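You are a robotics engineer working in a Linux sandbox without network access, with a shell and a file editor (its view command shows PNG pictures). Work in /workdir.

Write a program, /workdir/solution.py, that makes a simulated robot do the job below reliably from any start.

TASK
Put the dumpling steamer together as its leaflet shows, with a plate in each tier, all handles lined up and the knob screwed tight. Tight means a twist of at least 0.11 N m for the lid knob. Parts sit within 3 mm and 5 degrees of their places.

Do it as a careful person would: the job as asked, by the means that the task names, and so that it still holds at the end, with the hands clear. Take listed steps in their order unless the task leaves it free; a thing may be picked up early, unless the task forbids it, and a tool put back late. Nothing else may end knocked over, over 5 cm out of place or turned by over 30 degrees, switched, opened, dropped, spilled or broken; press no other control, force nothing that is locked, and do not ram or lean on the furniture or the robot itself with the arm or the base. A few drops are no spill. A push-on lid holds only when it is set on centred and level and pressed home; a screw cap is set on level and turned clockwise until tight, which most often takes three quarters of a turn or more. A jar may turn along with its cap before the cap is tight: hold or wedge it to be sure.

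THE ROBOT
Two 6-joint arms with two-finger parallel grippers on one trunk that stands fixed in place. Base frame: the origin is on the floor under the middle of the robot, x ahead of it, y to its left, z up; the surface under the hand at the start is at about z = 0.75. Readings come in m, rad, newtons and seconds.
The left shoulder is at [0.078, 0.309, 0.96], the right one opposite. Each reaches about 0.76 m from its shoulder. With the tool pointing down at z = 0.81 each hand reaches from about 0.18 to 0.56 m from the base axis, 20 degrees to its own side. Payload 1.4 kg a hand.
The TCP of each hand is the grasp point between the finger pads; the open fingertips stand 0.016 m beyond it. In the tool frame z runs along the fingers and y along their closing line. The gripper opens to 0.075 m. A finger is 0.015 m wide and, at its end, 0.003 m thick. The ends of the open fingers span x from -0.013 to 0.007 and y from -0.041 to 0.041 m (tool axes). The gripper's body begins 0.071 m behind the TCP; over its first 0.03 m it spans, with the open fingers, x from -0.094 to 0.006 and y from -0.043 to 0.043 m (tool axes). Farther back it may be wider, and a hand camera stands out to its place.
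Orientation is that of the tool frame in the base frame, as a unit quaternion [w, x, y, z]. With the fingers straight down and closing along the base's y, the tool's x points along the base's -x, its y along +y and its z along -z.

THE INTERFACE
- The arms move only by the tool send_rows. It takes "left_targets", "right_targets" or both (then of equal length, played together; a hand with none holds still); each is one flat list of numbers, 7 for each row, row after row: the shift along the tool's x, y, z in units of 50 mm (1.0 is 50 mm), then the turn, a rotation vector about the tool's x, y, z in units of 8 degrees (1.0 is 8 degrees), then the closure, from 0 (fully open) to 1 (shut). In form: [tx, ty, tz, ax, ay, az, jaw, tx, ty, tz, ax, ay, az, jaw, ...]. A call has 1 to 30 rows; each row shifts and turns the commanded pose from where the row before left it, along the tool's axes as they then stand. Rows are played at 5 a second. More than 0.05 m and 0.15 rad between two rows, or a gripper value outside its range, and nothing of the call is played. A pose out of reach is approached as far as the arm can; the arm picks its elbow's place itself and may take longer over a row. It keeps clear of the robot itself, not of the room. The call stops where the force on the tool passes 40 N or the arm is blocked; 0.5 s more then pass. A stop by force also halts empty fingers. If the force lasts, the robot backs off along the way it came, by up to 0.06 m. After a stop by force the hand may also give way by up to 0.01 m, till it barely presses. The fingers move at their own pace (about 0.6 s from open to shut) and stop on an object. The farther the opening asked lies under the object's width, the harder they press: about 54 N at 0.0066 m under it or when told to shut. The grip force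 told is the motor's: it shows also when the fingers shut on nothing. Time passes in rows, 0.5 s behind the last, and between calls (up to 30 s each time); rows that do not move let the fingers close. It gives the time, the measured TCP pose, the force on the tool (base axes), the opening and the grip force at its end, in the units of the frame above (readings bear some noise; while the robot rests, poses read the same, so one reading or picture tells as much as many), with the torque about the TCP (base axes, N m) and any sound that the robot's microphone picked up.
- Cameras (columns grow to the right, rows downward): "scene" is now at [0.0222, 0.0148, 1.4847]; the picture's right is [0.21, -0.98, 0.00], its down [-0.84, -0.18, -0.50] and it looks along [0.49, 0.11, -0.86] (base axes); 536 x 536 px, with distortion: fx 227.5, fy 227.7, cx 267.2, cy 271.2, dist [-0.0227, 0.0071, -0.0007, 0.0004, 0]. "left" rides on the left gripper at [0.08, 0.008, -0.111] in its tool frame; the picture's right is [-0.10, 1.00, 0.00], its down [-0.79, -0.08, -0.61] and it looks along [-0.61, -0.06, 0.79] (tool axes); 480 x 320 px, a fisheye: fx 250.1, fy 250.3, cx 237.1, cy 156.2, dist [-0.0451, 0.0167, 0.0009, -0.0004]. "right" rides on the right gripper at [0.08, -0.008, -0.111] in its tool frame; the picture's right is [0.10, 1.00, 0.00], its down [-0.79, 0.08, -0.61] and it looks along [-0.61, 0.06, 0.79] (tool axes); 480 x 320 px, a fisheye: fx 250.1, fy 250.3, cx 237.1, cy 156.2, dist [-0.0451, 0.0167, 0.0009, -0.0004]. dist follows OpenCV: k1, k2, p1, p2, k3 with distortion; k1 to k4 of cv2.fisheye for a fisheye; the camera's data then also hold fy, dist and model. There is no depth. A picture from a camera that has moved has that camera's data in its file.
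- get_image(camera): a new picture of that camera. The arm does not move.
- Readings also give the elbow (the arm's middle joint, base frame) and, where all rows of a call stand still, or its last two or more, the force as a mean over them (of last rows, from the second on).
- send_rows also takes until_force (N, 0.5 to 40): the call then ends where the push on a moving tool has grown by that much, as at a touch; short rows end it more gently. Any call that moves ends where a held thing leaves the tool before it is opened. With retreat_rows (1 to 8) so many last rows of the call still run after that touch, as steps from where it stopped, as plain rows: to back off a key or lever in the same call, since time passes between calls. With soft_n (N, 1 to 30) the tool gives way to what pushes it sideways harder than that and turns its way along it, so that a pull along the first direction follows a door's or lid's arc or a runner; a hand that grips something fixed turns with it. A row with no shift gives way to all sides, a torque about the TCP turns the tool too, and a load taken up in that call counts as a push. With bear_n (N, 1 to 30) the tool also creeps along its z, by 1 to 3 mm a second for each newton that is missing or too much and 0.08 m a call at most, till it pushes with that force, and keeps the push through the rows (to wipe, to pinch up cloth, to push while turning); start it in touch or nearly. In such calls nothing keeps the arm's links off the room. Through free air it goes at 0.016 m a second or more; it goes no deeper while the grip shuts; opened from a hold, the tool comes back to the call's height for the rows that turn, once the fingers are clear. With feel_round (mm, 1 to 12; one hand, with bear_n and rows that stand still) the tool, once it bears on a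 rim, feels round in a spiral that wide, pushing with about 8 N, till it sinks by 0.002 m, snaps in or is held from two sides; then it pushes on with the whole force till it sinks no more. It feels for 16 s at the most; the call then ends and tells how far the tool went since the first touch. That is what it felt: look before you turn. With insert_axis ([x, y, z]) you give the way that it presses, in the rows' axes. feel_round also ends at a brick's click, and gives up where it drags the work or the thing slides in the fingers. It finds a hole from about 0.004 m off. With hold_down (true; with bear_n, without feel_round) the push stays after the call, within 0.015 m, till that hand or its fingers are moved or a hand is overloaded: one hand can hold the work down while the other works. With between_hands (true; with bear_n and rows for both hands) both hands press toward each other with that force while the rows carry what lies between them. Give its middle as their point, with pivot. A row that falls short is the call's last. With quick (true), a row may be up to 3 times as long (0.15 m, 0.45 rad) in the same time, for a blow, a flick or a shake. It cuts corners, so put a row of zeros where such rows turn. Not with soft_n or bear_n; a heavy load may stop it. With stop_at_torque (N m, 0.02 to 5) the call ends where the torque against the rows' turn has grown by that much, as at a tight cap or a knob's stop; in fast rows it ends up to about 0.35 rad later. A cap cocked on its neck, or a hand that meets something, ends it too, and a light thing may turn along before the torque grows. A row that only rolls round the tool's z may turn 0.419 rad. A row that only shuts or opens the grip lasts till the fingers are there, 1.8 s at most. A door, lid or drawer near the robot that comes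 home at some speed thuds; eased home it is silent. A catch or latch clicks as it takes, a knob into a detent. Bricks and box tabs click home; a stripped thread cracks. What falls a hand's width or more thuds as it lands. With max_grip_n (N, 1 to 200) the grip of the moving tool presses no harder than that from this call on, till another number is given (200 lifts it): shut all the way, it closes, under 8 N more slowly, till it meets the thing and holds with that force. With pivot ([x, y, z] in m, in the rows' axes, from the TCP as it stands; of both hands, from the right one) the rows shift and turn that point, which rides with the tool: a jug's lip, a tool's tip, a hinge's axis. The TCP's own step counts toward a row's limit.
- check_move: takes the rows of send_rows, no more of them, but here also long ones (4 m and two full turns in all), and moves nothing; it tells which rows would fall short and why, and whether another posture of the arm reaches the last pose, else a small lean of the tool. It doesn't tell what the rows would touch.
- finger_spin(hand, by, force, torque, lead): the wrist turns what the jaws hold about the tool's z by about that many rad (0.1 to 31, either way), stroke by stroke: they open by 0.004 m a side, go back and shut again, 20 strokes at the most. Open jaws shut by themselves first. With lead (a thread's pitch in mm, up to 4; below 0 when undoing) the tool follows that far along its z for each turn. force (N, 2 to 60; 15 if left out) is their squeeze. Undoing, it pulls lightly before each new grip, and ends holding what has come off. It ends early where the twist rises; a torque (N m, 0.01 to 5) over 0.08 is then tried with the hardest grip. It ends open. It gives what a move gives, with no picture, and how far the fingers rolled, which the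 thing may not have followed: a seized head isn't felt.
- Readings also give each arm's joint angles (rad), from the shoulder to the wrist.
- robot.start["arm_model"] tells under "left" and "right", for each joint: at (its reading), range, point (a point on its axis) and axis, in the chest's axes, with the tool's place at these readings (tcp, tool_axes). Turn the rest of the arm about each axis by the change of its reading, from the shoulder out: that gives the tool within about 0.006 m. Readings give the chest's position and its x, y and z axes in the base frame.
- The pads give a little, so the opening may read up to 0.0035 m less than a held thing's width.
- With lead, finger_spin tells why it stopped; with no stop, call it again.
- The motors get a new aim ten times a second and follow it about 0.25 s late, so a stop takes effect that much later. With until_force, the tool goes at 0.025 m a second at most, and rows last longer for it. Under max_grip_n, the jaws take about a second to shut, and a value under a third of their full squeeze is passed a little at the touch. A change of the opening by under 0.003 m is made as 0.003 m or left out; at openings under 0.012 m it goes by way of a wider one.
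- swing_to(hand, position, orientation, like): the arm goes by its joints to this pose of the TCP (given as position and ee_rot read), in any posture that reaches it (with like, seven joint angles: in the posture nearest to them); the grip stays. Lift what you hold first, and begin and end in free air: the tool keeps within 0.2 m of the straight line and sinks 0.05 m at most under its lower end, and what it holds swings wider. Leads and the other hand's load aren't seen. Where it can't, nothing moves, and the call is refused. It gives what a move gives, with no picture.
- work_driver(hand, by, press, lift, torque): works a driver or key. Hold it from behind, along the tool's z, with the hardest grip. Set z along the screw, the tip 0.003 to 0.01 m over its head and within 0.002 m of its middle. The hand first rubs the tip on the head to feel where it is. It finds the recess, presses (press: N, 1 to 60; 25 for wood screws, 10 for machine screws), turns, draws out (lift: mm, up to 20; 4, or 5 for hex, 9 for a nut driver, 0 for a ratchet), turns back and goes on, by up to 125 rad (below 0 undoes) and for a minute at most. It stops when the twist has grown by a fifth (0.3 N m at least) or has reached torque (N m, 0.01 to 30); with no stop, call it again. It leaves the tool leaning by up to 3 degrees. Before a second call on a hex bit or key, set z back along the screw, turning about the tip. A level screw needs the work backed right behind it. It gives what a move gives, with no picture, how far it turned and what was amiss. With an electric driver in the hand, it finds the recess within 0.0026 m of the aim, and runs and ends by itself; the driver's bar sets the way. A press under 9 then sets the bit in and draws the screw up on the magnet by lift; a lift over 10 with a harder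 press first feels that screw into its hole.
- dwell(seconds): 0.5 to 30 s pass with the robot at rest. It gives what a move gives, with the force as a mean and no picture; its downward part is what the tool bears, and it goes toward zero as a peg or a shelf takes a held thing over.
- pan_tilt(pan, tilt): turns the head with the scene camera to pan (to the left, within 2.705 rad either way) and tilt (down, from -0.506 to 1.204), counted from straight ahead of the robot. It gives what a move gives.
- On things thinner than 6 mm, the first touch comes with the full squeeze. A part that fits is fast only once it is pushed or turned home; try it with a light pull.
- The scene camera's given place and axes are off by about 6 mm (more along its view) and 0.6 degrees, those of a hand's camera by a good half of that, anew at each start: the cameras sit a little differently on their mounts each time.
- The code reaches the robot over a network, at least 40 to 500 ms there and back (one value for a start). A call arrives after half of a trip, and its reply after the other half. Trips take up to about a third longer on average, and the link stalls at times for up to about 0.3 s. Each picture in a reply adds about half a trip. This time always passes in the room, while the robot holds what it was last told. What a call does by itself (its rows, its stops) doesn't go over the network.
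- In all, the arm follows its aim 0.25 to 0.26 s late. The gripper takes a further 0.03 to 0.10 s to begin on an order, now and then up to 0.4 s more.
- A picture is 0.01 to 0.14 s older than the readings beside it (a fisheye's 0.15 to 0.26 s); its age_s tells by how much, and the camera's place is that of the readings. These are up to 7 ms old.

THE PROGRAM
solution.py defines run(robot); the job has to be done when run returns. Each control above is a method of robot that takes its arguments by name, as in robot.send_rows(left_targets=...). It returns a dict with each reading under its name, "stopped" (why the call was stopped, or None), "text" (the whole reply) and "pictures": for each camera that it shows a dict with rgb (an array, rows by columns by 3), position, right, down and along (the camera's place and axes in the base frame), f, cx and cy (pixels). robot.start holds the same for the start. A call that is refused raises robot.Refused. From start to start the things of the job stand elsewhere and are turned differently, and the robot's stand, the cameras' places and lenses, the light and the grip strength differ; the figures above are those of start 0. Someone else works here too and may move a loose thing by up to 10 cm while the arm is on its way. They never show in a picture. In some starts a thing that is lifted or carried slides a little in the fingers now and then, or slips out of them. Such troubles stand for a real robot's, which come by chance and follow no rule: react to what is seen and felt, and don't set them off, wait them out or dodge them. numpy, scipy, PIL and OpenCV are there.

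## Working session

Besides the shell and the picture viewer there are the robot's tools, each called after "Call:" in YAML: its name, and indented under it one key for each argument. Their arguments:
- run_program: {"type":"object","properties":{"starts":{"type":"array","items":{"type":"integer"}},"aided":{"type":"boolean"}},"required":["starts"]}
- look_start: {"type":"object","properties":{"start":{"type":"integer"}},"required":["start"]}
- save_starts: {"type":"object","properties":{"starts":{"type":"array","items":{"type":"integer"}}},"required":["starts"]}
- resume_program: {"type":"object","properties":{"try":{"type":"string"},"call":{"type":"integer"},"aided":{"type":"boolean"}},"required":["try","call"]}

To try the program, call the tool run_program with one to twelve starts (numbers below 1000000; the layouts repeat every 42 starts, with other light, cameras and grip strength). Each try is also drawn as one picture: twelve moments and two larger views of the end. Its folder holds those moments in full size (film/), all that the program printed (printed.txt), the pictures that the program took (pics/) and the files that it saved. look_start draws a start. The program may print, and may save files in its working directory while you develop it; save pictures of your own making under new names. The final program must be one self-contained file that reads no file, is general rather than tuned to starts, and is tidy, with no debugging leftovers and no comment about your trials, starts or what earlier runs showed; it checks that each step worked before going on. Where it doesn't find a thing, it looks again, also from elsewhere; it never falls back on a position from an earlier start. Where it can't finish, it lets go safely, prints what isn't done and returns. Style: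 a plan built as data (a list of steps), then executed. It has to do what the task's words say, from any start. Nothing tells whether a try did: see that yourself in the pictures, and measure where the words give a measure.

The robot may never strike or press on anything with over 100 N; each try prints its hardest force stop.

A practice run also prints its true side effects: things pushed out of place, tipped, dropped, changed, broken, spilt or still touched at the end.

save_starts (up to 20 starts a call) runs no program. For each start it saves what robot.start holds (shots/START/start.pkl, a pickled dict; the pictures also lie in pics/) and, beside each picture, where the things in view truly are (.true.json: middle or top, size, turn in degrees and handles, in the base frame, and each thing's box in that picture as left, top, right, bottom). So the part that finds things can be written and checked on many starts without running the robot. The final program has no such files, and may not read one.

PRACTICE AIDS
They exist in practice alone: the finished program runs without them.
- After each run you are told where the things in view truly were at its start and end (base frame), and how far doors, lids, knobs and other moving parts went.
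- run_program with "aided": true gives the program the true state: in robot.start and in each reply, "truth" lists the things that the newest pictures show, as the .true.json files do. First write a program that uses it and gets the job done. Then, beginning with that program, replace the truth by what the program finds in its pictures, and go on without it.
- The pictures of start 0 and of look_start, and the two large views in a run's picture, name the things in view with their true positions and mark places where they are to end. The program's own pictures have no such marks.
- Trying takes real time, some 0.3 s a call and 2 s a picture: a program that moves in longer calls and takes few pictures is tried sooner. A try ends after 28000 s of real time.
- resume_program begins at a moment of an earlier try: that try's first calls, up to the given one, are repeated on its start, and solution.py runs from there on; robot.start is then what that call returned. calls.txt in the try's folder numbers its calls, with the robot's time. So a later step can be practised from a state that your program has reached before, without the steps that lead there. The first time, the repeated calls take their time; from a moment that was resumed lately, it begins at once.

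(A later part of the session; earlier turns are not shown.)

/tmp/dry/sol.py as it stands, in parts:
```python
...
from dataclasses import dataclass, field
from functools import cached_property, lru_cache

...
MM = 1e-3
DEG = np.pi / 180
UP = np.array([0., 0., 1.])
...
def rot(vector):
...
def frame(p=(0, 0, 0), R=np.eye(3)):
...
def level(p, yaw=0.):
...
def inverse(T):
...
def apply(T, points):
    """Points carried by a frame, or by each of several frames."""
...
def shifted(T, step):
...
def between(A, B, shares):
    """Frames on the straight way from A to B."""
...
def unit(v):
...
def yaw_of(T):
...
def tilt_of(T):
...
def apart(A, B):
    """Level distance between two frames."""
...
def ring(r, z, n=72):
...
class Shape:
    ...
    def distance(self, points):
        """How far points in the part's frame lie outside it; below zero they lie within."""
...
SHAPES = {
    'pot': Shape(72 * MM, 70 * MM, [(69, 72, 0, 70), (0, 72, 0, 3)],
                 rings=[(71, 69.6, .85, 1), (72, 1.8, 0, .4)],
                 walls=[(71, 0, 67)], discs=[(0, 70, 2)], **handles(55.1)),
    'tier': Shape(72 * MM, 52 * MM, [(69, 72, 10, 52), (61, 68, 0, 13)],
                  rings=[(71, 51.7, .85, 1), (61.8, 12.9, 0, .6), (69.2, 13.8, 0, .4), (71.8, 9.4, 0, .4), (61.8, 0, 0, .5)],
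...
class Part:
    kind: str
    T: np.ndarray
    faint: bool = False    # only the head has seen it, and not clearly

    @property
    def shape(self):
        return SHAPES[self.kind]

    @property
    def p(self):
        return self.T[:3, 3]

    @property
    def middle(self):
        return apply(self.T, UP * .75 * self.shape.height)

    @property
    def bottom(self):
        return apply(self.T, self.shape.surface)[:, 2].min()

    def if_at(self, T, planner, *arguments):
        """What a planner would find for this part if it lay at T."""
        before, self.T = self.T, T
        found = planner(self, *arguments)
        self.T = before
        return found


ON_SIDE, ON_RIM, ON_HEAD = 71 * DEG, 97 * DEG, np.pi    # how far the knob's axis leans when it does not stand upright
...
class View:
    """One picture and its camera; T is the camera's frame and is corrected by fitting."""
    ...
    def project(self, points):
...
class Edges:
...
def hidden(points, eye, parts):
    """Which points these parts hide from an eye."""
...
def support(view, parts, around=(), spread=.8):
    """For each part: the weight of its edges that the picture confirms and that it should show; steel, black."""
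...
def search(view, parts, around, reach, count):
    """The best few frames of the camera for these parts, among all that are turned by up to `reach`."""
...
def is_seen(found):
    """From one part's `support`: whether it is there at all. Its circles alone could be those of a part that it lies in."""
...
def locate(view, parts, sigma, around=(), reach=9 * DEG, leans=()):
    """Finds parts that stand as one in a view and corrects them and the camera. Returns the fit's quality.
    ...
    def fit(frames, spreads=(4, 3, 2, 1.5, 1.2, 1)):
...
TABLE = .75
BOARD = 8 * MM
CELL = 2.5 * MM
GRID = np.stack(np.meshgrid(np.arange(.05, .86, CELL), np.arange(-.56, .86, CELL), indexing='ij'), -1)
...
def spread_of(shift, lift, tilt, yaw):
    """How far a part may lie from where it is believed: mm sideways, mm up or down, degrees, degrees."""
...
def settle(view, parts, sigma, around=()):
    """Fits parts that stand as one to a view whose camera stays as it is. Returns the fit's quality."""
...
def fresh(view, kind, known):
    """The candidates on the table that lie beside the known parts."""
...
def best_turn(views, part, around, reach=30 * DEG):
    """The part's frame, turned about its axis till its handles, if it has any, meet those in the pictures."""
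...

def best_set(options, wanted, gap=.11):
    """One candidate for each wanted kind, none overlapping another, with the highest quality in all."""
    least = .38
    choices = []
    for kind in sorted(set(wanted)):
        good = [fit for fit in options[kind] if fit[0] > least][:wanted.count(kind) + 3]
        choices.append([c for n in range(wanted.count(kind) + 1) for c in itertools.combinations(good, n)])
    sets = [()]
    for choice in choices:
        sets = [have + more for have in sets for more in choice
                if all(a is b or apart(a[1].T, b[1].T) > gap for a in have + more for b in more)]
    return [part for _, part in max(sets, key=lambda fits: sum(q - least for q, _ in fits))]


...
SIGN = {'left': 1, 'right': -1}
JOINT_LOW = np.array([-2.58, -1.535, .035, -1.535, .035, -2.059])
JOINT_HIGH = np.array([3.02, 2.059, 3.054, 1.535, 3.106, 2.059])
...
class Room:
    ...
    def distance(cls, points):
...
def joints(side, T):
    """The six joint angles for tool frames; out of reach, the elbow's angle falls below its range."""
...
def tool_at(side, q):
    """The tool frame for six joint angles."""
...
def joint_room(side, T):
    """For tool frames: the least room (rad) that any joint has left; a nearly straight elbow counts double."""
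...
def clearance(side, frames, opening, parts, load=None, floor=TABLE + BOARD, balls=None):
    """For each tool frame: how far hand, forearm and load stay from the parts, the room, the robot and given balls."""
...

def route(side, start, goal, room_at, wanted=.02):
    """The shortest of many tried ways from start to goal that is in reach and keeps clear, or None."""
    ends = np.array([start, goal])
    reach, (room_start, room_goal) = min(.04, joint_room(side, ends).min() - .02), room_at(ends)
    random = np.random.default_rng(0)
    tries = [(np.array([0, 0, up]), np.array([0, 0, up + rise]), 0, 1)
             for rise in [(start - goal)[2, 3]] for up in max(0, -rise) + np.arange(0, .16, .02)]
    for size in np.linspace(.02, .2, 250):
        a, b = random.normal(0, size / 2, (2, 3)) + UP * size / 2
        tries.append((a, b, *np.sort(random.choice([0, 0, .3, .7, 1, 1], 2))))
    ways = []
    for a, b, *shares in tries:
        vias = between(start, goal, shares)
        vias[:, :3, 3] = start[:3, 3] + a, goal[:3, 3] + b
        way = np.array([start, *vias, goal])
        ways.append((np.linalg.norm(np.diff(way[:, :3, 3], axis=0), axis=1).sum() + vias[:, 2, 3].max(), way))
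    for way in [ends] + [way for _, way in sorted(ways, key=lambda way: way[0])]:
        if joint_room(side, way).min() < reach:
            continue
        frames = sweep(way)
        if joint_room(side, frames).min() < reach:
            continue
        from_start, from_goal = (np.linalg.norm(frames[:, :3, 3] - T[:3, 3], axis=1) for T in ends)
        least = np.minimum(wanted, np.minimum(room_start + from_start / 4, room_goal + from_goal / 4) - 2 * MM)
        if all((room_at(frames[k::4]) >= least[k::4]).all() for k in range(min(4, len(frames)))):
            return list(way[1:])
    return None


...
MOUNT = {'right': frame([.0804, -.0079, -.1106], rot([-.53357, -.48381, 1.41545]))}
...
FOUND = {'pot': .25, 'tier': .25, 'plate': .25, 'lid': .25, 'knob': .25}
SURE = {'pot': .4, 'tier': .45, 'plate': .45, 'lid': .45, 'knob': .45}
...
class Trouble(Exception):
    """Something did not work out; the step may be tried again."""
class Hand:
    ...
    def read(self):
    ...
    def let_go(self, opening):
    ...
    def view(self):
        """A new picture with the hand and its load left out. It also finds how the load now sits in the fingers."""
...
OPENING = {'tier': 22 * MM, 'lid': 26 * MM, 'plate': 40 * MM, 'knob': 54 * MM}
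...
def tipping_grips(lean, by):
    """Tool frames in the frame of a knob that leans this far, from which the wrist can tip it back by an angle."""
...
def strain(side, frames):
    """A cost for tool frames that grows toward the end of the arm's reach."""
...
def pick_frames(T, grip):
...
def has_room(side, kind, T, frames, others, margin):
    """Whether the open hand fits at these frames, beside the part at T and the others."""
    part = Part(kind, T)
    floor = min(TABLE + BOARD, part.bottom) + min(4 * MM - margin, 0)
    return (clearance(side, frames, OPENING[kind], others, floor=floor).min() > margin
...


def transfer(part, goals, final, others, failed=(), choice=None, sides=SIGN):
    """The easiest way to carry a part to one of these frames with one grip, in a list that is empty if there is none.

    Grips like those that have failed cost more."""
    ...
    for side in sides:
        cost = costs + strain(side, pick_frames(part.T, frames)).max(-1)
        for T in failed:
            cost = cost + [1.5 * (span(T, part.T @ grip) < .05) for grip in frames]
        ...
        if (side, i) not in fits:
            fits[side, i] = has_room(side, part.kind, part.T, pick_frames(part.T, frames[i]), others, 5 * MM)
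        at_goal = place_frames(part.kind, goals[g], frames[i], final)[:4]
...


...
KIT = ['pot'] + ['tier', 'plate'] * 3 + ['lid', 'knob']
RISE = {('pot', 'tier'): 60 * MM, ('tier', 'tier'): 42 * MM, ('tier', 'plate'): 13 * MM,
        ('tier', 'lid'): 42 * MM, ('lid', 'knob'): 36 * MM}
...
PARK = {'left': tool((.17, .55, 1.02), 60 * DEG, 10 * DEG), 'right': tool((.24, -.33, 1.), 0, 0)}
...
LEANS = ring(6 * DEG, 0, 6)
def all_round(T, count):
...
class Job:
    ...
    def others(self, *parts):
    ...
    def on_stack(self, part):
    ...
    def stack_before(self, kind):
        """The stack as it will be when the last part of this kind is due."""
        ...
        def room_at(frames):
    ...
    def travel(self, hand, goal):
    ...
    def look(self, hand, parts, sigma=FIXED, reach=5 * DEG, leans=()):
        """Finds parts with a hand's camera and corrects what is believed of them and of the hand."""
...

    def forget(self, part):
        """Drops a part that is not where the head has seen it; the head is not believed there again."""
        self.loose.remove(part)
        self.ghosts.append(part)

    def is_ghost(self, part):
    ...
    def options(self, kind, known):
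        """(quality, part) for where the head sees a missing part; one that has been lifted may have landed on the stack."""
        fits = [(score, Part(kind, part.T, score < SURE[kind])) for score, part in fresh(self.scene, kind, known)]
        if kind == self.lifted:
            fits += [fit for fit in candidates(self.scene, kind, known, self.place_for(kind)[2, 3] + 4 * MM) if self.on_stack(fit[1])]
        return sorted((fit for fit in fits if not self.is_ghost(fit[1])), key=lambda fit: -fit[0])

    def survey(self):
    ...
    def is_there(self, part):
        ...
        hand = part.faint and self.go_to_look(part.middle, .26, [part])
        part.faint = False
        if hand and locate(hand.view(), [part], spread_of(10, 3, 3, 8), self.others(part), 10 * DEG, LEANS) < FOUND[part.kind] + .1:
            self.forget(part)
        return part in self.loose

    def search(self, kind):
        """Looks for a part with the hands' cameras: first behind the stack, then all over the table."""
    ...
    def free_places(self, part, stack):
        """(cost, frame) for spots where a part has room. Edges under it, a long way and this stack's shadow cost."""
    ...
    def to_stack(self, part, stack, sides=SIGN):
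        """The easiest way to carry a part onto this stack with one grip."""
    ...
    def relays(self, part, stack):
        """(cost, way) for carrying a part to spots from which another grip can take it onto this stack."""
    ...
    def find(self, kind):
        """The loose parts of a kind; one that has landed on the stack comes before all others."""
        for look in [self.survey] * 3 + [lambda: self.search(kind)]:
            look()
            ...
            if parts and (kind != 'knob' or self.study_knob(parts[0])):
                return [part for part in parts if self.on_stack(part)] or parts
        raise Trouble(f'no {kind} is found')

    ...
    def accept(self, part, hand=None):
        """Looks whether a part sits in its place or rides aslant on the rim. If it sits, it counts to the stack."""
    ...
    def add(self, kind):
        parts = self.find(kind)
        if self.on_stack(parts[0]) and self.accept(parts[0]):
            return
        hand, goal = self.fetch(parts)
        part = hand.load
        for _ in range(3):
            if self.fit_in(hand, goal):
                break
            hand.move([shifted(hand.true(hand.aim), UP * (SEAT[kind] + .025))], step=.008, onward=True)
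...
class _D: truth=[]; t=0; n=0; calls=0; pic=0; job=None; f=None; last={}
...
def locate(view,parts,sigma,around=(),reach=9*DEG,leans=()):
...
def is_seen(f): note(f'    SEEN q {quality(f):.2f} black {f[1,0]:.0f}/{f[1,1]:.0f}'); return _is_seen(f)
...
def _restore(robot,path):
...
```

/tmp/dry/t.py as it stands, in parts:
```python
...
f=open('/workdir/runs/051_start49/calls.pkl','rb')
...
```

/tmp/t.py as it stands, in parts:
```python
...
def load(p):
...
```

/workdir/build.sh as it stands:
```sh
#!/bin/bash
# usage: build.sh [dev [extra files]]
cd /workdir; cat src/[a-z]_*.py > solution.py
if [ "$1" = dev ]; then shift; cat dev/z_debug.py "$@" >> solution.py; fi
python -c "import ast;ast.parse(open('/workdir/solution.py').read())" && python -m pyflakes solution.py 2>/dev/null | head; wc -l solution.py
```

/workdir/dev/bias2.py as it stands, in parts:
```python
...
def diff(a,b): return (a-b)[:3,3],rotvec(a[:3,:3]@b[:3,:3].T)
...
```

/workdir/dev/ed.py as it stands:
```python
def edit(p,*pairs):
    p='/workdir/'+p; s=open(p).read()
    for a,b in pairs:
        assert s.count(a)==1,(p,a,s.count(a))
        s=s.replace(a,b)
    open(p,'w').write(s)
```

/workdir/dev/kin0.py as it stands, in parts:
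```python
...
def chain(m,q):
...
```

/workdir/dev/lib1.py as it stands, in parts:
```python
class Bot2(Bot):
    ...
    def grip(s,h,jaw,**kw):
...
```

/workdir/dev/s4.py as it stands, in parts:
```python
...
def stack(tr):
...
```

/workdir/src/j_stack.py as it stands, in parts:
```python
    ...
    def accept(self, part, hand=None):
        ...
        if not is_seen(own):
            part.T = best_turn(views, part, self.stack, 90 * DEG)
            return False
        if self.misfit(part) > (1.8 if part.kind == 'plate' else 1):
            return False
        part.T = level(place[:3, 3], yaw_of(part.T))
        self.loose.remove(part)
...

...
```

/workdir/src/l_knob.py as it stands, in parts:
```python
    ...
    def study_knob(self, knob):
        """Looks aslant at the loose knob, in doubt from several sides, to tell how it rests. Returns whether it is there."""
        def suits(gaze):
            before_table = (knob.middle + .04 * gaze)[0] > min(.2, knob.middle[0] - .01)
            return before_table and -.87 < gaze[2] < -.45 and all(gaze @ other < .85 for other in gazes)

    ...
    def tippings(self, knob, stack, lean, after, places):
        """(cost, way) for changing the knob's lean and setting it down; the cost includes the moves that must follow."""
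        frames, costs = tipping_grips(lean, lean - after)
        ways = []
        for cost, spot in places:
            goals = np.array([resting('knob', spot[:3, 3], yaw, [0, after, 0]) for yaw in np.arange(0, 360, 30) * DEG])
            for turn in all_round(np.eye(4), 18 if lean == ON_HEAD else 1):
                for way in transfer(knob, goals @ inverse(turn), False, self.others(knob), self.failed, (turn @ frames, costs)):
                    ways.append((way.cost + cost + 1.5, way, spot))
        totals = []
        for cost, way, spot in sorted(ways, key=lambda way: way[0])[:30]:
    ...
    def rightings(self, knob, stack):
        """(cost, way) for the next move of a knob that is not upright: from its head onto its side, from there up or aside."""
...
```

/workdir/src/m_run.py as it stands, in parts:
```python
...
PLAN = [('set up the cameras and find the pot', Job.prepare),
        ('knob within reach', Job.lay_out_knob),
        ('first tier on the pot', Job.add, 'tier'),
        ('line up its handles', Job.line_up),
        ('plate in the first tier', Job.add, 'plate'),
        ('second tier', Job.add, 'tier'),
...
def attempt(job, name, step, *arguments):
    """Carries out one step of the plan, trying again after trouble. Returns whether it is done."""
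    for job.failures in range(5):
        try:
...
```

```bash
cd /workdir; cat > /tmp/e.py <<'EOF'
exec(open('dev/ed.py').read())
s=open('src/e_arm.py').read()
s=s[:s.index('def route(')]+'''def straight_ways(start, goal, random):
    """Ways of up to three straight legs, the shortest first."""
    tries = [(UP * up, UP * (up + rise), 0, 1) for rise in [(start - goal)[2, 3]] for up in max(0, -rise) + np.arange(0, .16, .02)]
    for size in np.linspace(.02, .2, 250):
        a, b = random.normal(0, size / 2, (2, 3)) + UP * size / 2
        tries.append((a, b, *np.sort(random.choice([0, 0, .3, .7, 1, 1], 2))))
    ways = []
    for a, b, *shares in tries:
        vias = between(start, goal, shares)
        vias[:, :3, 3] = start[:3, 3] + a, goal[:3, 3] + b
        way = np.array([start, *vias, goal])
        ways.append((np.linalg.norm(np.diff(way[:, :3, 3], axis=0), axis=1).sum() + vias[:, 2, 3].max(), way))
    return [np.array([start, goal])] + [way for _, way in sorted(ways, key=lambda way: way[0])]


def swung_ways(side, start, goal, random):
    """Ways that rise, follow an even turn of the joints and sink again. They lead round the joints' stops."""
    for size in np.linspace(0, .5, 300):
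        first, last = joints(side, shifted(np.array([start, goal]), UP * random.uniform(0, .18, (2, 1))))
        middle = (first + last) / 2 + random.normal(0, size, 6)
        angles = np.r_[np.linspace(first, middle, 10, endpoint=False), np.linspace(middle, last, 11)]
        if ((JOINT_LOW < angles) & (angles < JOINT_HIGH)).all():
            yield np.array([start, *(tool_at(side, q) for q in angles), goal])


def route(side, start, goal, room_at, wanted=.02):
    """The first of many tried ways from start to goal that is in reach and keeps clear, or None."""
    ends, random = np.array([start, goal]), np.random.default_rng(0)
    reach, (room_start, room_goal) = min(.04, joint_room(side, ends).min() - .02), room_at(ends)
    for way in itertools.chain(straight_ways(start, goal, random), swung_ways(side, start, goal, random)):
'''+s[s.index('        if joint_room(side, way).min() < reach:'):]
open('src/e_arm.py','w').write(s)

edit('src/g_plan.py',
('''def transfer(part,''','''def before_table(part, gaze):
    """Whether the table, and not the dark floor, lies behind a part along a gaze."""
    return part.middle[0] + .04 * gaze[..., 0] > min(.2, part.middle[0] - .01)


def can_take(side, part, grip, others):
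    """Whether the hand has room for a grip. The knob is so small that the camera must have a free sight of it as well."""
    frames = pick_frames(part.T, grip)
    eyes = (frames @ MOUNT[side])[:1, :3, 3] if part.kind == 'knob' else []
    return has_room(side, part.kind, part.T, frames, others, 5 * MM) and not any(hidden(part.middle[None], eye, others) for eye in eyes)


def transfer(part,'''),
('''        cost = costs + strain(side, pick_frames(part.T, frames)).max(-1)
''','''        gazes = unit(part.middle - (part.T @ frames @ MOUNT[side])[:, :3, 3])
        cost = costs + strain(side, pick_frames(part.T, frames)).max(-1) + 2.5 * ~before_table(part, gazes)
'''),
("has_room(side, part.kind, part.T, pick_frames(part.T, frames[i]), others, 5 * MM)","can_take(side, part, frames[i], others)"))

edit('src/i_carry.py',
('''            self.forget(part)
            raise
''','''            self.forget(part, ghost=kind != 'knob')
            raise
'''),
('''one that has landed on the stack comes before all others."""''','''one that has landed on the stack or on other parts comes first."""'''),
('''                return [part for part in parts if self.on_stack(part)] or parts
''','''                raised = [part for part in parts if part.p[2] > TABLE + BOARD + .01 and self.failures < 4]
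                return list(filter(self.on_stack, parts)) or raised or parts
'''))
edit('src/h_job.py',
('''    def forget(self, part):
        """Drops a part that is not where the head has seen it; the head is not believed there again."""
        self.loose.remove(part)
        self.ghosts.append(part)
''','''    def forget(self, part, ghost=True):
        """Drops a part that is not where the head has seen it. As a ghost, the head is not believed there again."""
        self.loose.remove(part)
        self.ghosts += [part] * ghost
'''),
('''one that has been lifted may have landed on the stack."""''','''one that has been lifted may have landed on others."""'''),
('''if self.on_stack(fit[1])]
''','''if self.on_stack(fit[1])]
            fits += [(score - .05, part) for score, part in propped(self.scene, kind, known)]
'''))
edit('src/j_stack.py',
('''        if self.on_stack(parts[0]) and self.accept(parts[0]):
            return
''','''        try:
            if self.on_stack(parts[0]) and self.accept(parts[0]):
                return
        except Trouble:
            self.forget(parts[0])
            raise
'''))
edit('src/m_run.py',('for job.failures in range(5):','for job.failures in range(8):'))
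edit('src/l_knob.py',
('''            before_table = (knob.middle + .04 * gaze)[0] > min(.2, knob.middle[0] - .01)
            return before_table and''','''            return before_table(knob, gaze) and'''),
('''        frames, costs = tipping_grips(lean, lean - after)
        ways = []
''','''        frames, costs = tipping_grips(lean, lean - after)
        rolls = np.arange(0, 360, 20) if lean == ON_HEAD else np.array([0, -14, 14, -28, 28])
        ways = []
'''),
('''            for turn in all_round(np.eye(4), 18 if lean == ON_HEAD else 1):
                for way in transfer(knob, goals @ inverse(turn), False, self.others(knob), self.failed, (turn @ frames, costs)):
                    ways.append((way.cost + cost + 1.5, way, spot))
''','''            for roll in rolls:
                turn = level((0, 0, 0), roll * DEG)
                for way in transfer(knob, goals @ inverse(turn), False, self.others(knob), self.failed, (turn @ frames, costs)):
                    ways.append((way.cost + cost + 1.5 + (lean < ON_HEAD) * abs(roll) / 14, way, spot))
'''))
edit('src/d_scene.py',
('''def best_set(''','''def rests(kind, around):
    """All frames in which a part is held up by the parts around: level on top of them, or leaning on them."""
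    tops = np.full(GRID.shape[:2], TABLE + BOARD / 2, np.float32)
    for part in around:
        near = np.linalg.norm(GRID - part.p[:2], axis=2) < .1
        for z in part.p[2] + np.arange(0, part.shape.height, 2 * MM):
            inside = part.shape.distance(apply(inverse(part.T), np.c_[GRID[near], np.full(near.sum(), z)])) < 2 * MM
            tops[near] = np.maximum(tops[near], z * inside)
    inner, outer, _, _ = min(SHAPES[kind].solid, key=lambda solid: solid[2])
    underside = np.vstack([ring(r * MM, 0, r) for r in range(outer, inner, -15)])
    rim, spots, frames = 30, GRID[30:-30:2, 30:-30:2], []
    for lean in np.vstack([ring(tilt * DEG, 0, max(tilt, 1)) for tilt in range(0, 48, 6)]):
        points = underside @ rot(lean).T
        low, high = (reduce(np.maximum, (tops[rim + i:i - rim:2, rim + j:j - rim:2] - z
                                         for (i, j), z in zip(np.round(half[:, :2] / CELL).astype(int), np.float32(half[:, 2]))))
                     for half in (points[points[:, 2] <= 0], points[points[:, 2] >= 0]))
        z = np.maximum(low, high)
        held = (np.abs(low - high) < 6 * MM) & (z > TABLE + BOARD)
        frames.append(shifted(np.tile(frame(R=rot(lean)), (held.sum(), 1, 1)), np.c_[spots[held], z[held]]))
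    return np.concatenate(frames)


def propped(view, kind, around):
    """(quality, part) for the likeliest ways in which a fallen part may rest on the parts around."""
    frames, (radius, height) = rests(kind, around), np.array(SHAPES[kind].rings[0][:2]) * MM
    pixels = view.project(apply(frames, ring(radius, height, 24)))
    across, down = np.moveaxis(np.roll(pixels, 1, 1) - np.roll(pixels, -1, 1), -1, 0)
    layer = np.round(np.arctan2(across, -down) * 8 / np.pi).astype(int) % 16
    columns, rows = np.moveaxis(np.clip(pixels.round().astype(int), 0, np.array(view.grey.shape[::-1]) - 1), -1, 0)
    taken = np.zeros(view.grey.shape, np.uint8)
    for part in around:
        for r, z, _, _ in part.shape.rings:
            cv2.polylines(taken, [view.project(apply(part.T, ring(r, z) * MM)).round().astype(np.int32)], True, 1, 2)
    scores, fits = (view.edge_maps * (1 - .7 * taken))[layer, rows, columns].sum(1), []
    for _ in range(25):
        part = Part(kind, frames[scores.argmax()], True)
        scores[np.linalg.norm((frames - part.T)[:, :3, 2:] * [.06, 1], axis=(1, 2)) < .018] = -np.inf
        part.T = best_turn([view], part, (), 90 * DEG)
        score = settle(view, [part], spread_of(5, 3, 4, 8), around)
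        if is_seen(support(view, [part], around)[0]):
            fits.append((score, part))
    return fits


def best_set('''))
edit('src/a_geo.py',('cached_property, lru_cache','cached_property, lru_cache, reduce'))
EOF
python /tmp/e.py; ./build.sh dev; cp solution.py /tmp/dry/sol.py; cd /tmp/dry; cat > base.py <<'EOF'
import pickle, json, time, numpy as np, cv2
import sol as S
from sol import *
np.set_printoptions(precision=3,suppress=True)
st=pickle.load(open('/workdir/shots/7/start.pkl','rb'))
class R: start=st
S.note=lambda *a:None
def job_of(run,n): return S._restore(R,f'/workdir/runs/{run}/snap{n}.pkl')
def pic(run,name):
    d=json.load(open(f'/workdir/runs/{run}/pics/{name}.json')); d['rgb']=cv2.imread(f'/workdir/runs/{run}/pics/{name}.png')[...,::-1].copy(); return d
def desc(w):
    T=w.part.T@w.grip; return (w.side,w.final,round(w.cost,2),'z',T[:3,2],'y',T[:3,1],'goal',w.goal[:3,3],round(tilt_of(w.goal)/DEG))
EOF
cat > t41.py <<'EOF'
from base import *
job=job_of('054_start41',23); knob=[p for p in job.loose if p.kind=='knob'][0]; print(knob.T[:3,2],knob.p)
t=time.time(); ways=job.rightings(knob,job.stack_before('knob')); print(len(ways),time.time()-t)
for c,w in sorted(ways,key=lambda w:w[0])[:5]: print(round(c,2),desc(w))
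EOF
cat > t146.py <<'EOF'
from base import *
job=job_of('054_start146',85); knob=[p for p in job.loose if p.kind=='knob'][0]
job.stack[0].T=level([.362,.111,.75],-96*DEG)
for p in ([.209,.071,.75],[.263,.1,.75]):
    knob.T=level(p); job.failed=[]
    t=time.time(); ways=job.relays(knob,job.stack_before('knob')); print(p,len(ways),time.time()-t)
    for c,w in sorted(ways,key=lambda w:w[0])[:2]: print(round(c,2),desc(w))
    print([desc(w) for w in job.to_stack(knob,job.stack_before('knob'))])
T=View(pic('053_start146','079_left')).T@inverse(MOUNT['left'])
for k in range(6):
    A=T@frame(UP*-.04*k); t=time.time()
    w=route('left',A,PARK['left'],lambda f:clearance('left',f,.054,job.others()),.03)
    print(k,joints('left',A),w and len(w),round(time.time()-t,1), w and np.array(w)[:,:3,3].min(0), w and np.array(w)[:,:3,3].max(0))
print(joints('left',PARK['left']))
EOF
cat > t160.py <<'EOF'
from base import *
job=job_of('054_start160',19)
v=View(pic('053_start160','059_scene')); v.T=v.T@job.head_bias
known=[p for p in job.others() if p.kind!='knob' and apart(p.T,level([.315,.58,0]))>.05]
for kind in ('tier','lid','plate'):
    t=time.time(); print(kind,len(rests(kind,known)),time.time()-t); fits=propped(v,kind,known); print(time.time()-t)
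    for s,p in sorted(fits,key=lambda f:-f[0])[:5]: print(round(s,2),apply(p.T,UP*.026),round(tilt_of(p.T)/DEG),p.T[:3,2],round(yaw_of(p.T)/DEG))
job.scene=v; job.lifted='tier'
for s,p in job.options('tier',known)[:6]: print('opt',round(s,2),p.p,support(v,[p],known)[0].ravel())
EOF
for t in t41 t146 t160; do (OMP_NUM_THREADS=1 python $t.py > $t.out 2>&1 &) ; done; sleep 45; tail -n 40 t41.out t146.out t160.out; nproc
```

```text
2320 solution.py
==> t41.out <==
[-0.006  0.945  0.326] [0.582 0.034 0.764]
0 0.7613515853881836

==> t146.out <==
[0.209, 0.071, 0.75] 6 5.441797494888306
5.33 ('right', False, np.float64(2.78), 'z', array([-0.397,  0.145, -0.906]), 'y', array([-0.342, -0.940,  0.000]), 'goal', array([ 0.480, -0.080,  0.754]), 0)
5.9 ('right', False, np.float64(2.78), 'z', array([-0.397,  0.145, -0.906]), 'y', array([-0.342, -0.940,  0.000]), 'goal', array([ 0.480, -0.140,  0.754]), 0)
[]
[0.263, 0.1, 0.75] 0 5.3995044231414795
[]
0 [ 0.847  0.239  2.253  0.614  1.391 -1.751] 22 0.1 [0.170 0.087 0.927] [0.345 0.550 1.048]
1 [ 0.822  0.145  2.182  0.785  1.390 -1.777] 22 0.1 [0.170 0.093 0.895] [0.350 0.550 1.042]
2 [ 0.796  0.076  2.087  0.953  1.389 -1.803] 22 0.1 [0.170 0.099 0.934] [0.345 0.550 1.042]
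3 [ 0.770  0.033  1.971  1.117  1.389 -1.829] 22 0.1 [0.170 0.105 0.974] [0.342 0.550 1.042]
4 [ 0.744  0.014  1.833  1.278  1.388 -1.856] 22 0.1 [0.170 0.111 1.013] [0.340 0.550 1.042]
5 [ 0.717  0.020  1.671  1.440  1.388 -1.883] 22 0.0 [0.170 0.116 1.015] [0.336 0.550 1.059]
[-1.151  0.022  1.630  1.317  1.553 -0.102]

==> t160.out <==
tier 149497 0.7249019145965576
7.070850133895874
0.46 [0.320 0.494 0.824] 28 [-0.003  0.474  0.881] -67
0.44 [0.328 0.503 0.813] 28 [0.001 0.472 0.882] -71
0.4 [0.323 0.504 0.810] 25 [0.090 0.415 0.905] 32
0.3 [0.486 0.525 0.829] 13 [-0.177  0.125  0.976] 9
0.3 [0.314 0.473 0.830] 11 [-0.094  0.166  0.982] -60
lid 196947 0.7266263961791992
4.6818671226501465
0.36 [0.317 0.516 0.827] 22 [-0.258  0.280  0.925] -63
0.31 [0.490 0.529 0.833] 27 [ 0.451 -0.033  0.892] 0
0.3 [0.508 0.565 0.817] 7 [-0.125  0.031  0.992] 4
0.29 [0.331 0.540 0.809] 24 [-0.140  0.380  0.914] -60
0.27 [0.342 0.526 0.820] 41 [-0.270  0.596  0.757] -1
plate 197743 0.697105884552002
3.0454084873199463
opt 0.42 [0.390 0.150 0.812] [49.108 94.502  4.555 13.400]
opt 0.41 [0.320 0.482 0.801] [36.331 72.790  6.588  9.684]
opt 0.39 [0.328 0.490 0.790] [35.219 71.465  5.558  9.336]
opt 0.35 [0.320 0.493 0.787] [35.875 73.521  4.038 10.040]
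opt 0.25 [0.490 0.522 0.803] [28.398 76.304  3.477  9.831]
opt 0.25 [0.326 0.508 0.754] [28.380 83.810  1.937 10.936]
2
```

```bash
cd /tmp/dry; cat > t41b.py <<'EOF'
from base import *
job=job_of('054_start41',23); knob=[p for p in job.loose if p.kind=='knob'][0]; print(knob.bottom)
print([(round(c,1),p[:2,3]) for c,p in job.free_places(knob,job.stack_before('knob'))[:10]])
for by in (ON_SIDE,0):
  frames,costs=tipping_grips(ON_SIDE,by)
  for side in SIGN:
    for roll in (0,-7,7,-14,14,-21,21,-28,28):
        F=level((0,0,0),roll*DEG)@frames; P=pick_frames(knob.T,F); jr=joint_room(side,P).min(-1); ok=np.flatnonzero(jr>.07)
        if len(ok): print(round(by/DEG),side,roll,'jr',jr.max().round(2),len(ok),[(round(jr[i],2),round((clearance(side,P[i],.054,[],floor=knob.bottom).min())/MM),round(clearance(side,P[i],.054,job.others(knob),floor=0).min()/MM),round(clearance(side,P[i],.054,[knob],floor=0).min()/MM)) for i in ok[:6]])
        else: print(round(by/DEG),side,roll,jr.max().round(2))
EOF
python t41b.py | sed 's/np.float64//g'
```

```text
0.7540849469441667
[((1.0), array([0.300, 0.080])), ((1.2), array([ 0.510, -0.190])), ((1.2), array([0.300, 0.150])), ((1.2), array([0.310, 0.250])), ((1.2), array([ 0.460, -0.210])), ((1.3), array([ 0.490, -0.070])), ((1.3), array([ 0.480, -0.120])), ((1.4), array([ 0.440, -0.160])), ((1.6), array([0.320, 0.200])), ((1.9), array([ 0.530, -0.020]))]
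71 left 0 jr 0.09 1 [((0.09), 9, -18, 11)]
71 left -7 jr 0.19 8 [((0.18), 5, -21, 10), ((0.08), 3, 11, 10), ((0.17), 5, -14, 10), ((0.13), 2, 5, 10), ((0.15), 5, -15, 10), ((0.16), 2, 2, 10)]
71 left 7 -0.15
71 left -14 jr 0.28 8 [((0.25), 2, -25, 10), ((0.23), -1, 4, 9), ((0.25), 2, -19, 10), ((0.25), -1, 1, 9), ((0.25), 2, -15, 10), ((0.27), -1, -1, 9)]
71 left 14 -0.27
71 left -21 jr 0.36 8 [((0.31), -1, -29, 9), ((0.33), -4, 0, 8), ((0.32), -1, -23, 9), ((0.34), -4, 0, 7), ((0.33), -1, -17, 9), ((0.35), -4, -4, 7)]
71 left 21 -0.47
71 left -28 jr 0.42 8 [((0.36), -4, -32, 7), ((0.42), -6, -2, 5), ((0.38), -4, -27, 7), ((0.42), -6, -6, 4), ((0.39), -4, -20, 7), ((0.42), -7, -11, 4)]
71 left 28 -0.78
71 right 0 -3.47
71 right -7 -3.06
71 right 7 -3.9
71 right -14 -2.68
71 right 14 -4.36
71 right -21 -2.34
71 right 21 -4.83
71 right -28 -2.05
71 right 28 -5.3
0 left 0 jr 0.09 1 [((0.09), 9, -18, 11)]
0 left -7 jr 0.19 8 [((0.18), 5, -21, 10), ((0.17), 5, -14, 10), ((0.15), 5, -15, 10), ((0.13), 5, -14, 10), ((0.09), 5, -6, 10), ((0.12), 2, 6, 10)]
0 left 7 -0.15
0 left -14 jr 0.28 16 [((0.25), 2, -25, 10), ((0.25), 2, -19, 10), ((0.25), 2, -15, 10), ((0.24), 2, -17, 10), ((0.23), 2, -10, 10), ((0.21), 2, -2, 10)]
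0 left 14 -0.27
0 left -21 jr 0.36 21 [((0.31), -1, -29, 9), ((0.32), -1, -23, 9), ((0.33), -1, -17, 9), ((0.33), -1, -19, 9), ((0.31), -1, -14, 9), ((0.28), -1, -6, 9)]
0 left 21 -0.47
0 left -28 jr 0.42 24 [((0.36), -4, -32, 7), ((0.38), -4, -27, 7), ((0.39), -4, -20, 7), ((0.38), -4, -20, 6), ((0.36), -4, -18, 6), ((0.33), -4, -10, 6)]
0 left 28 -0.78
0 right 0 -0.21
0 right -7 0.06
0 right 7 -0.44
0 right -14 jr 0.23 3 [((0.1), -1, 32, 10), ((0.18), -1, 20, 9), ((0.23), -1, 8, 9)]
0 right 14 -1.01
0 right -21 jr 0.34 5 [((0.11), -3, 23, 9), ((0.19), -4, 23, 8), ((0.25), -4, 24, 8), ((0.3), -4, 17, 8), ((0.34), -4, 6, 7)]
0 right 21 -1.71
0 right -28 jr 0.42 6 [((0.16), -6, 13, 6), ((0.24), -6, 16, 5), ((0.3), -6, 15, 5), ((0.35), -7, 14, 5), ((0.39), -7, 13, 4), ((0.42), -7, 2, 4)]
0 right 28 -2.42
```

```bash
cd /workdir; cat > /tmp/e.py <<'EOF'
exec(open('dev/ed.py').read())
edit('src/g_plan.py',("min(4 * MM - margin, 0)","min(2 * MM - margin, 0)"))
edit('src/l_knob.py',
('''        rolls = np.arange(0, 360, 20) if lean == ON_HEAD else np.array([0, -14, 14, -28, 28])
''','''        rolls = np.array(range(0, 360, 20) if lean == ON_HEAD else (0, -7, 7, -14, 14)) * DEG
'''),
('''                turn = level((0, 0, 0), roll * DEG)
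                for way in transfer(knob, goals @ inverse(turn), False, self.others(knob), self.failed, (turn @ frames, costs)):
                    ways.append((way.cost + cost + 1.5 + (lean < ON_HEAD) * abs(roll) / 14, way, spot))
''','''                turn, slant = level((0, 0, 0), roll), abs(roll) * (lean < ON_HEAD)    # a slant brings one finger nearer to the table
                choice = turn @ frames @ frame(UP * -.016 * slant), costs + 6 * slant
                for way in transfer(knob, goals @ inverse(turn), False, self.others(knob), self.failed, choice):
                    ways.append((way.cost + cost + 1.5, way, spot))
'''))
edit('src/b_shapes.py',
('''    def if_at(''','''    @property
    def raised(self):
        """Whether it rests on another part."""
        return self.p[2] > TABLE + BOARD + .01

    def if_at('''))
edit('src/h_job.py',
('''        fits = [(score, Part(kind, part.T, score < SURE[kind])) for score, part in fresh(self.scene, kind, known)]
''','''        fits = fresh(self.scene, kind, known)
'''),
('''[(score - .05, part) for score, part in propped(self.scene, kind, known)]
''','''[(.3 + score / 4, part) for score, part in propped(self.scene, kind, known)]    # never sure, but worth a look
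        for score, part in fits:
            part.faint = score < SURE[kind] or (part.raised and not self.on_stack(part))
'''),
('''        if hand and locate(hand.view(), [part], spread_of(10, 3, 3, 8), self.others(part), 10 * DEG, LEANS) < FOUND[part.kind] + .1:
''','''        if hand and locate(hand.view(), [part], sigma, self.others(part), 10 * DEG, LEANS) < FOUND[part.kind] + .1:
'''),
('''        part.faint = False
''','''        part.faint, sigma = False, spread_of(10, 8 if part.raised else 3, 3, 8)
'''))
edit('src/d_scene.py',("Part(kind, frames[scores.argmax()], True)","Part(kind, frames[scores.argmax()])"))
s=open('src/i_carry.py').read()
a=s.index('        for look in [self.survey] * 3'); b=s.index("        raise Trouble(f'no {kind} is found')")
s=s[:a]+'''        for tries, look in enumerate([self.survey] * 3 + [lambda: self.search(kind)]):
            look()
            parts = list(filter(self.is_there, [part for part in self.loose if part.kind == kind]))
            if kind == self.lifted and len(parts) < KIT[len(self.stack):].count(kind) and tries < 2:
                continue
            if parts and (kind != 'knob' or self.study_knob(parts[0])):
                return list(filter(self.on_stack, parts)) or [part for part in parts if part.raised and self.failures < 5] or parts
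'''+s[b:]
open('src/i_carry.py','w').write(s)
EOF
python /tmp/e.py; ./build.sh dev; cp solution.py /tmp/dry/sol.py; cd /tmp/dry; python t41.py; sed -n 148,175p /workdir/dev/z_debug.py
```

```text
2329 solution.py
[-0.006  0.945  0.326] [0.582 0.034 0.764]
23 3.890878438949585
5.28 ('left', False, np.float64(2.37), 'z', array([ 0.070, -0.616, -0.785]), 'y', array([ 0.993, -0.034,  0.115]), 'goal', array([0.300, 0.080, 0.754]), 0)
5.41 ('left', False, np.float64(2.37), 'z', array([ 0.070, -0.616, -0.785]), 'y', array([ 0.993, -0.034,  0.115]), 'goal', array([0.300, 0.150, 0.754]), 0)
5.43 ('left', False, np.float64(2.34), 'z', array([ 0.070, -0.616, -0.785]), 'y', array([ 0.993, -0.034,  0.115]), 'goal', array([0.310, 0.250, 0.754]), 0)
5.81 ('left', False, np.float64(2.34), 'z', array([ 0.070, -0.616, -0.785]), 'y', array([ 0.993, -0.034,  0.115]), 'goal', array([0.320, 0.200, 0.754]), 0)
7.93 ('left', False, np.float64(3.95), 'z', array([ 0.070, -0.616, -0.785]), 'y', array([ 0.993, -0.034,  0.115]), 'goal', array([ 0.530, -0.020,  0.754]), 0)
_run=run
def run(robot):
    try: _run(_Robot(robot))
    except Exception: note(traceback.format_exc()); print(traceback.format_exc()[-600:])
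    print('time',_D.t,'calls',_D.calls,'pics',_D.pic,'cpu',round(time.process_time()))
def _all_truth(j):
    ts=[t for t in _D.truth if t['name'] in _KIND]; pot=[t for t in ts if 'pot' in t['name']]
    if not pot: return ''
    c=np.array(pot[0]['centre']); on=sorted([t for t in ts if np.linalg.norm((t['centre']-c)[:2])<.02 and t is not pot[0]],key=lambda t:t['foot_top_z'][0])
    return ' '.join(f"{_KIND[t['name']][0]}({(t['centre'][0]-c[0])*1e3:.0f},{(t['centre'][1]-c[1])*1e3:.0f})" for t in on)+f" pot {pot[0]['centre'][:2]}"
_centre=Job.centre
def _centre2(j,hand,*x):
    a=_all_truth(j); r=_centre(j,hand,*x); note('CENTRE',a,'->',_all_truth(j),'|',_stack_truth(j)); return r
_wrap(Hand,'creep',lambda h,r,p:note('  CREEP',p[:2]/MM,h.T[:2,3]/MM,_all_truth(_D.job)))
Job.centre=_centre2
for _n in ('prepare','lay_out_knob','add','line_up','mount_knob','screw_knob','withdraw','recover'):
    def _mk(f):
        def _g(*a,**k):
            try: return f(*a,**k)
            except Trouble: raise
            except Exception: note('ERROR',traceback.format_exc()); raise
        return _g
    _f=getattr(Job,_n); _h=_mk(_f); setattr(Job,_n,_h); PLAN[:]=[(s[0],_h,*s[2:]) if s[1] is _f else s for s in PLAN]
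```

```bash
cd /workdir; cat > /tmp/e.py <<'EOF'
exec(open('dev/ed.py').read())
edit('src/j_stack.py',
('''            part.T = best_turn(views, part, self.stack, 90 * DEG)
            return False
''','''            part.T = best_turn(views, part, self.stack, 90 * DEG)
            if not is_seen(sum(support(view, [part], self.stack, 1.5)[0] for view in views)):
                raise Trouble(f'the {part.kind} is not seen on the stack')
            return False
'''))
EOF
python /tmp/e.py; cat > /tmp/x.py <<'EOF'
_SC={(371,-37):None,(280,-111):None,(272,-31):('tier','tier',.1),(345,-57):('lid','tier',.095),(358,-43):('plate','plate',.05),
     (326,-149):('plate','stack',.045),(269,-6):('tier','stack',.1),(396,-11):('lid','stack',.1)}
_full=list(PLAN); _run0=_run; RISE['pot','lid']=.06
_fit=Job.fit_in
def _fit2(j,hand,goal):
    sc=_D.sc; part=hand.load
    if sc and part.kind==sc[0]:
        _D.sc=None
        o=j.stack[-1] if sc[1]=='stack' else min([p for p in j.loose if p.kind==sc[1] and p is not part],key=lambda p:apart(p.T,part.T))
        p=o.p+unit((part.p-o.p)*[1,1,0])*sc[2]+UP*(o.shape.height+.022)
        j.travel(hand,shifted(hand.T,p-part.p)); hand.let_go(OPENING[part.kind]); j.robot.dwell(seconds=1)
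        raise Trouble('practice drop')
    return _fit(j,hand,goal)
Job.fit_in=_fit2
def _run(robot):
    ps=[np.array(t['centre'][:2])*1e3 for t in robot.start['truth'] if 'perforated' in t['name']]
    _D.sc=sc=_SC[min(_SC,key=lambda k:min(np.linalg.norm(p-k) for p in ps))]; print(sc)
    PLAN[:]=_full[:2] if not sc else [_full[i] for i in {'tier':(0,2),'lid':(0,11),'plate':(0,2,4)}[sc[0]]]
    _run0(robot)
EOF
./build.sh dev /tmp/x.py
```

```text
2350 solution.py
```

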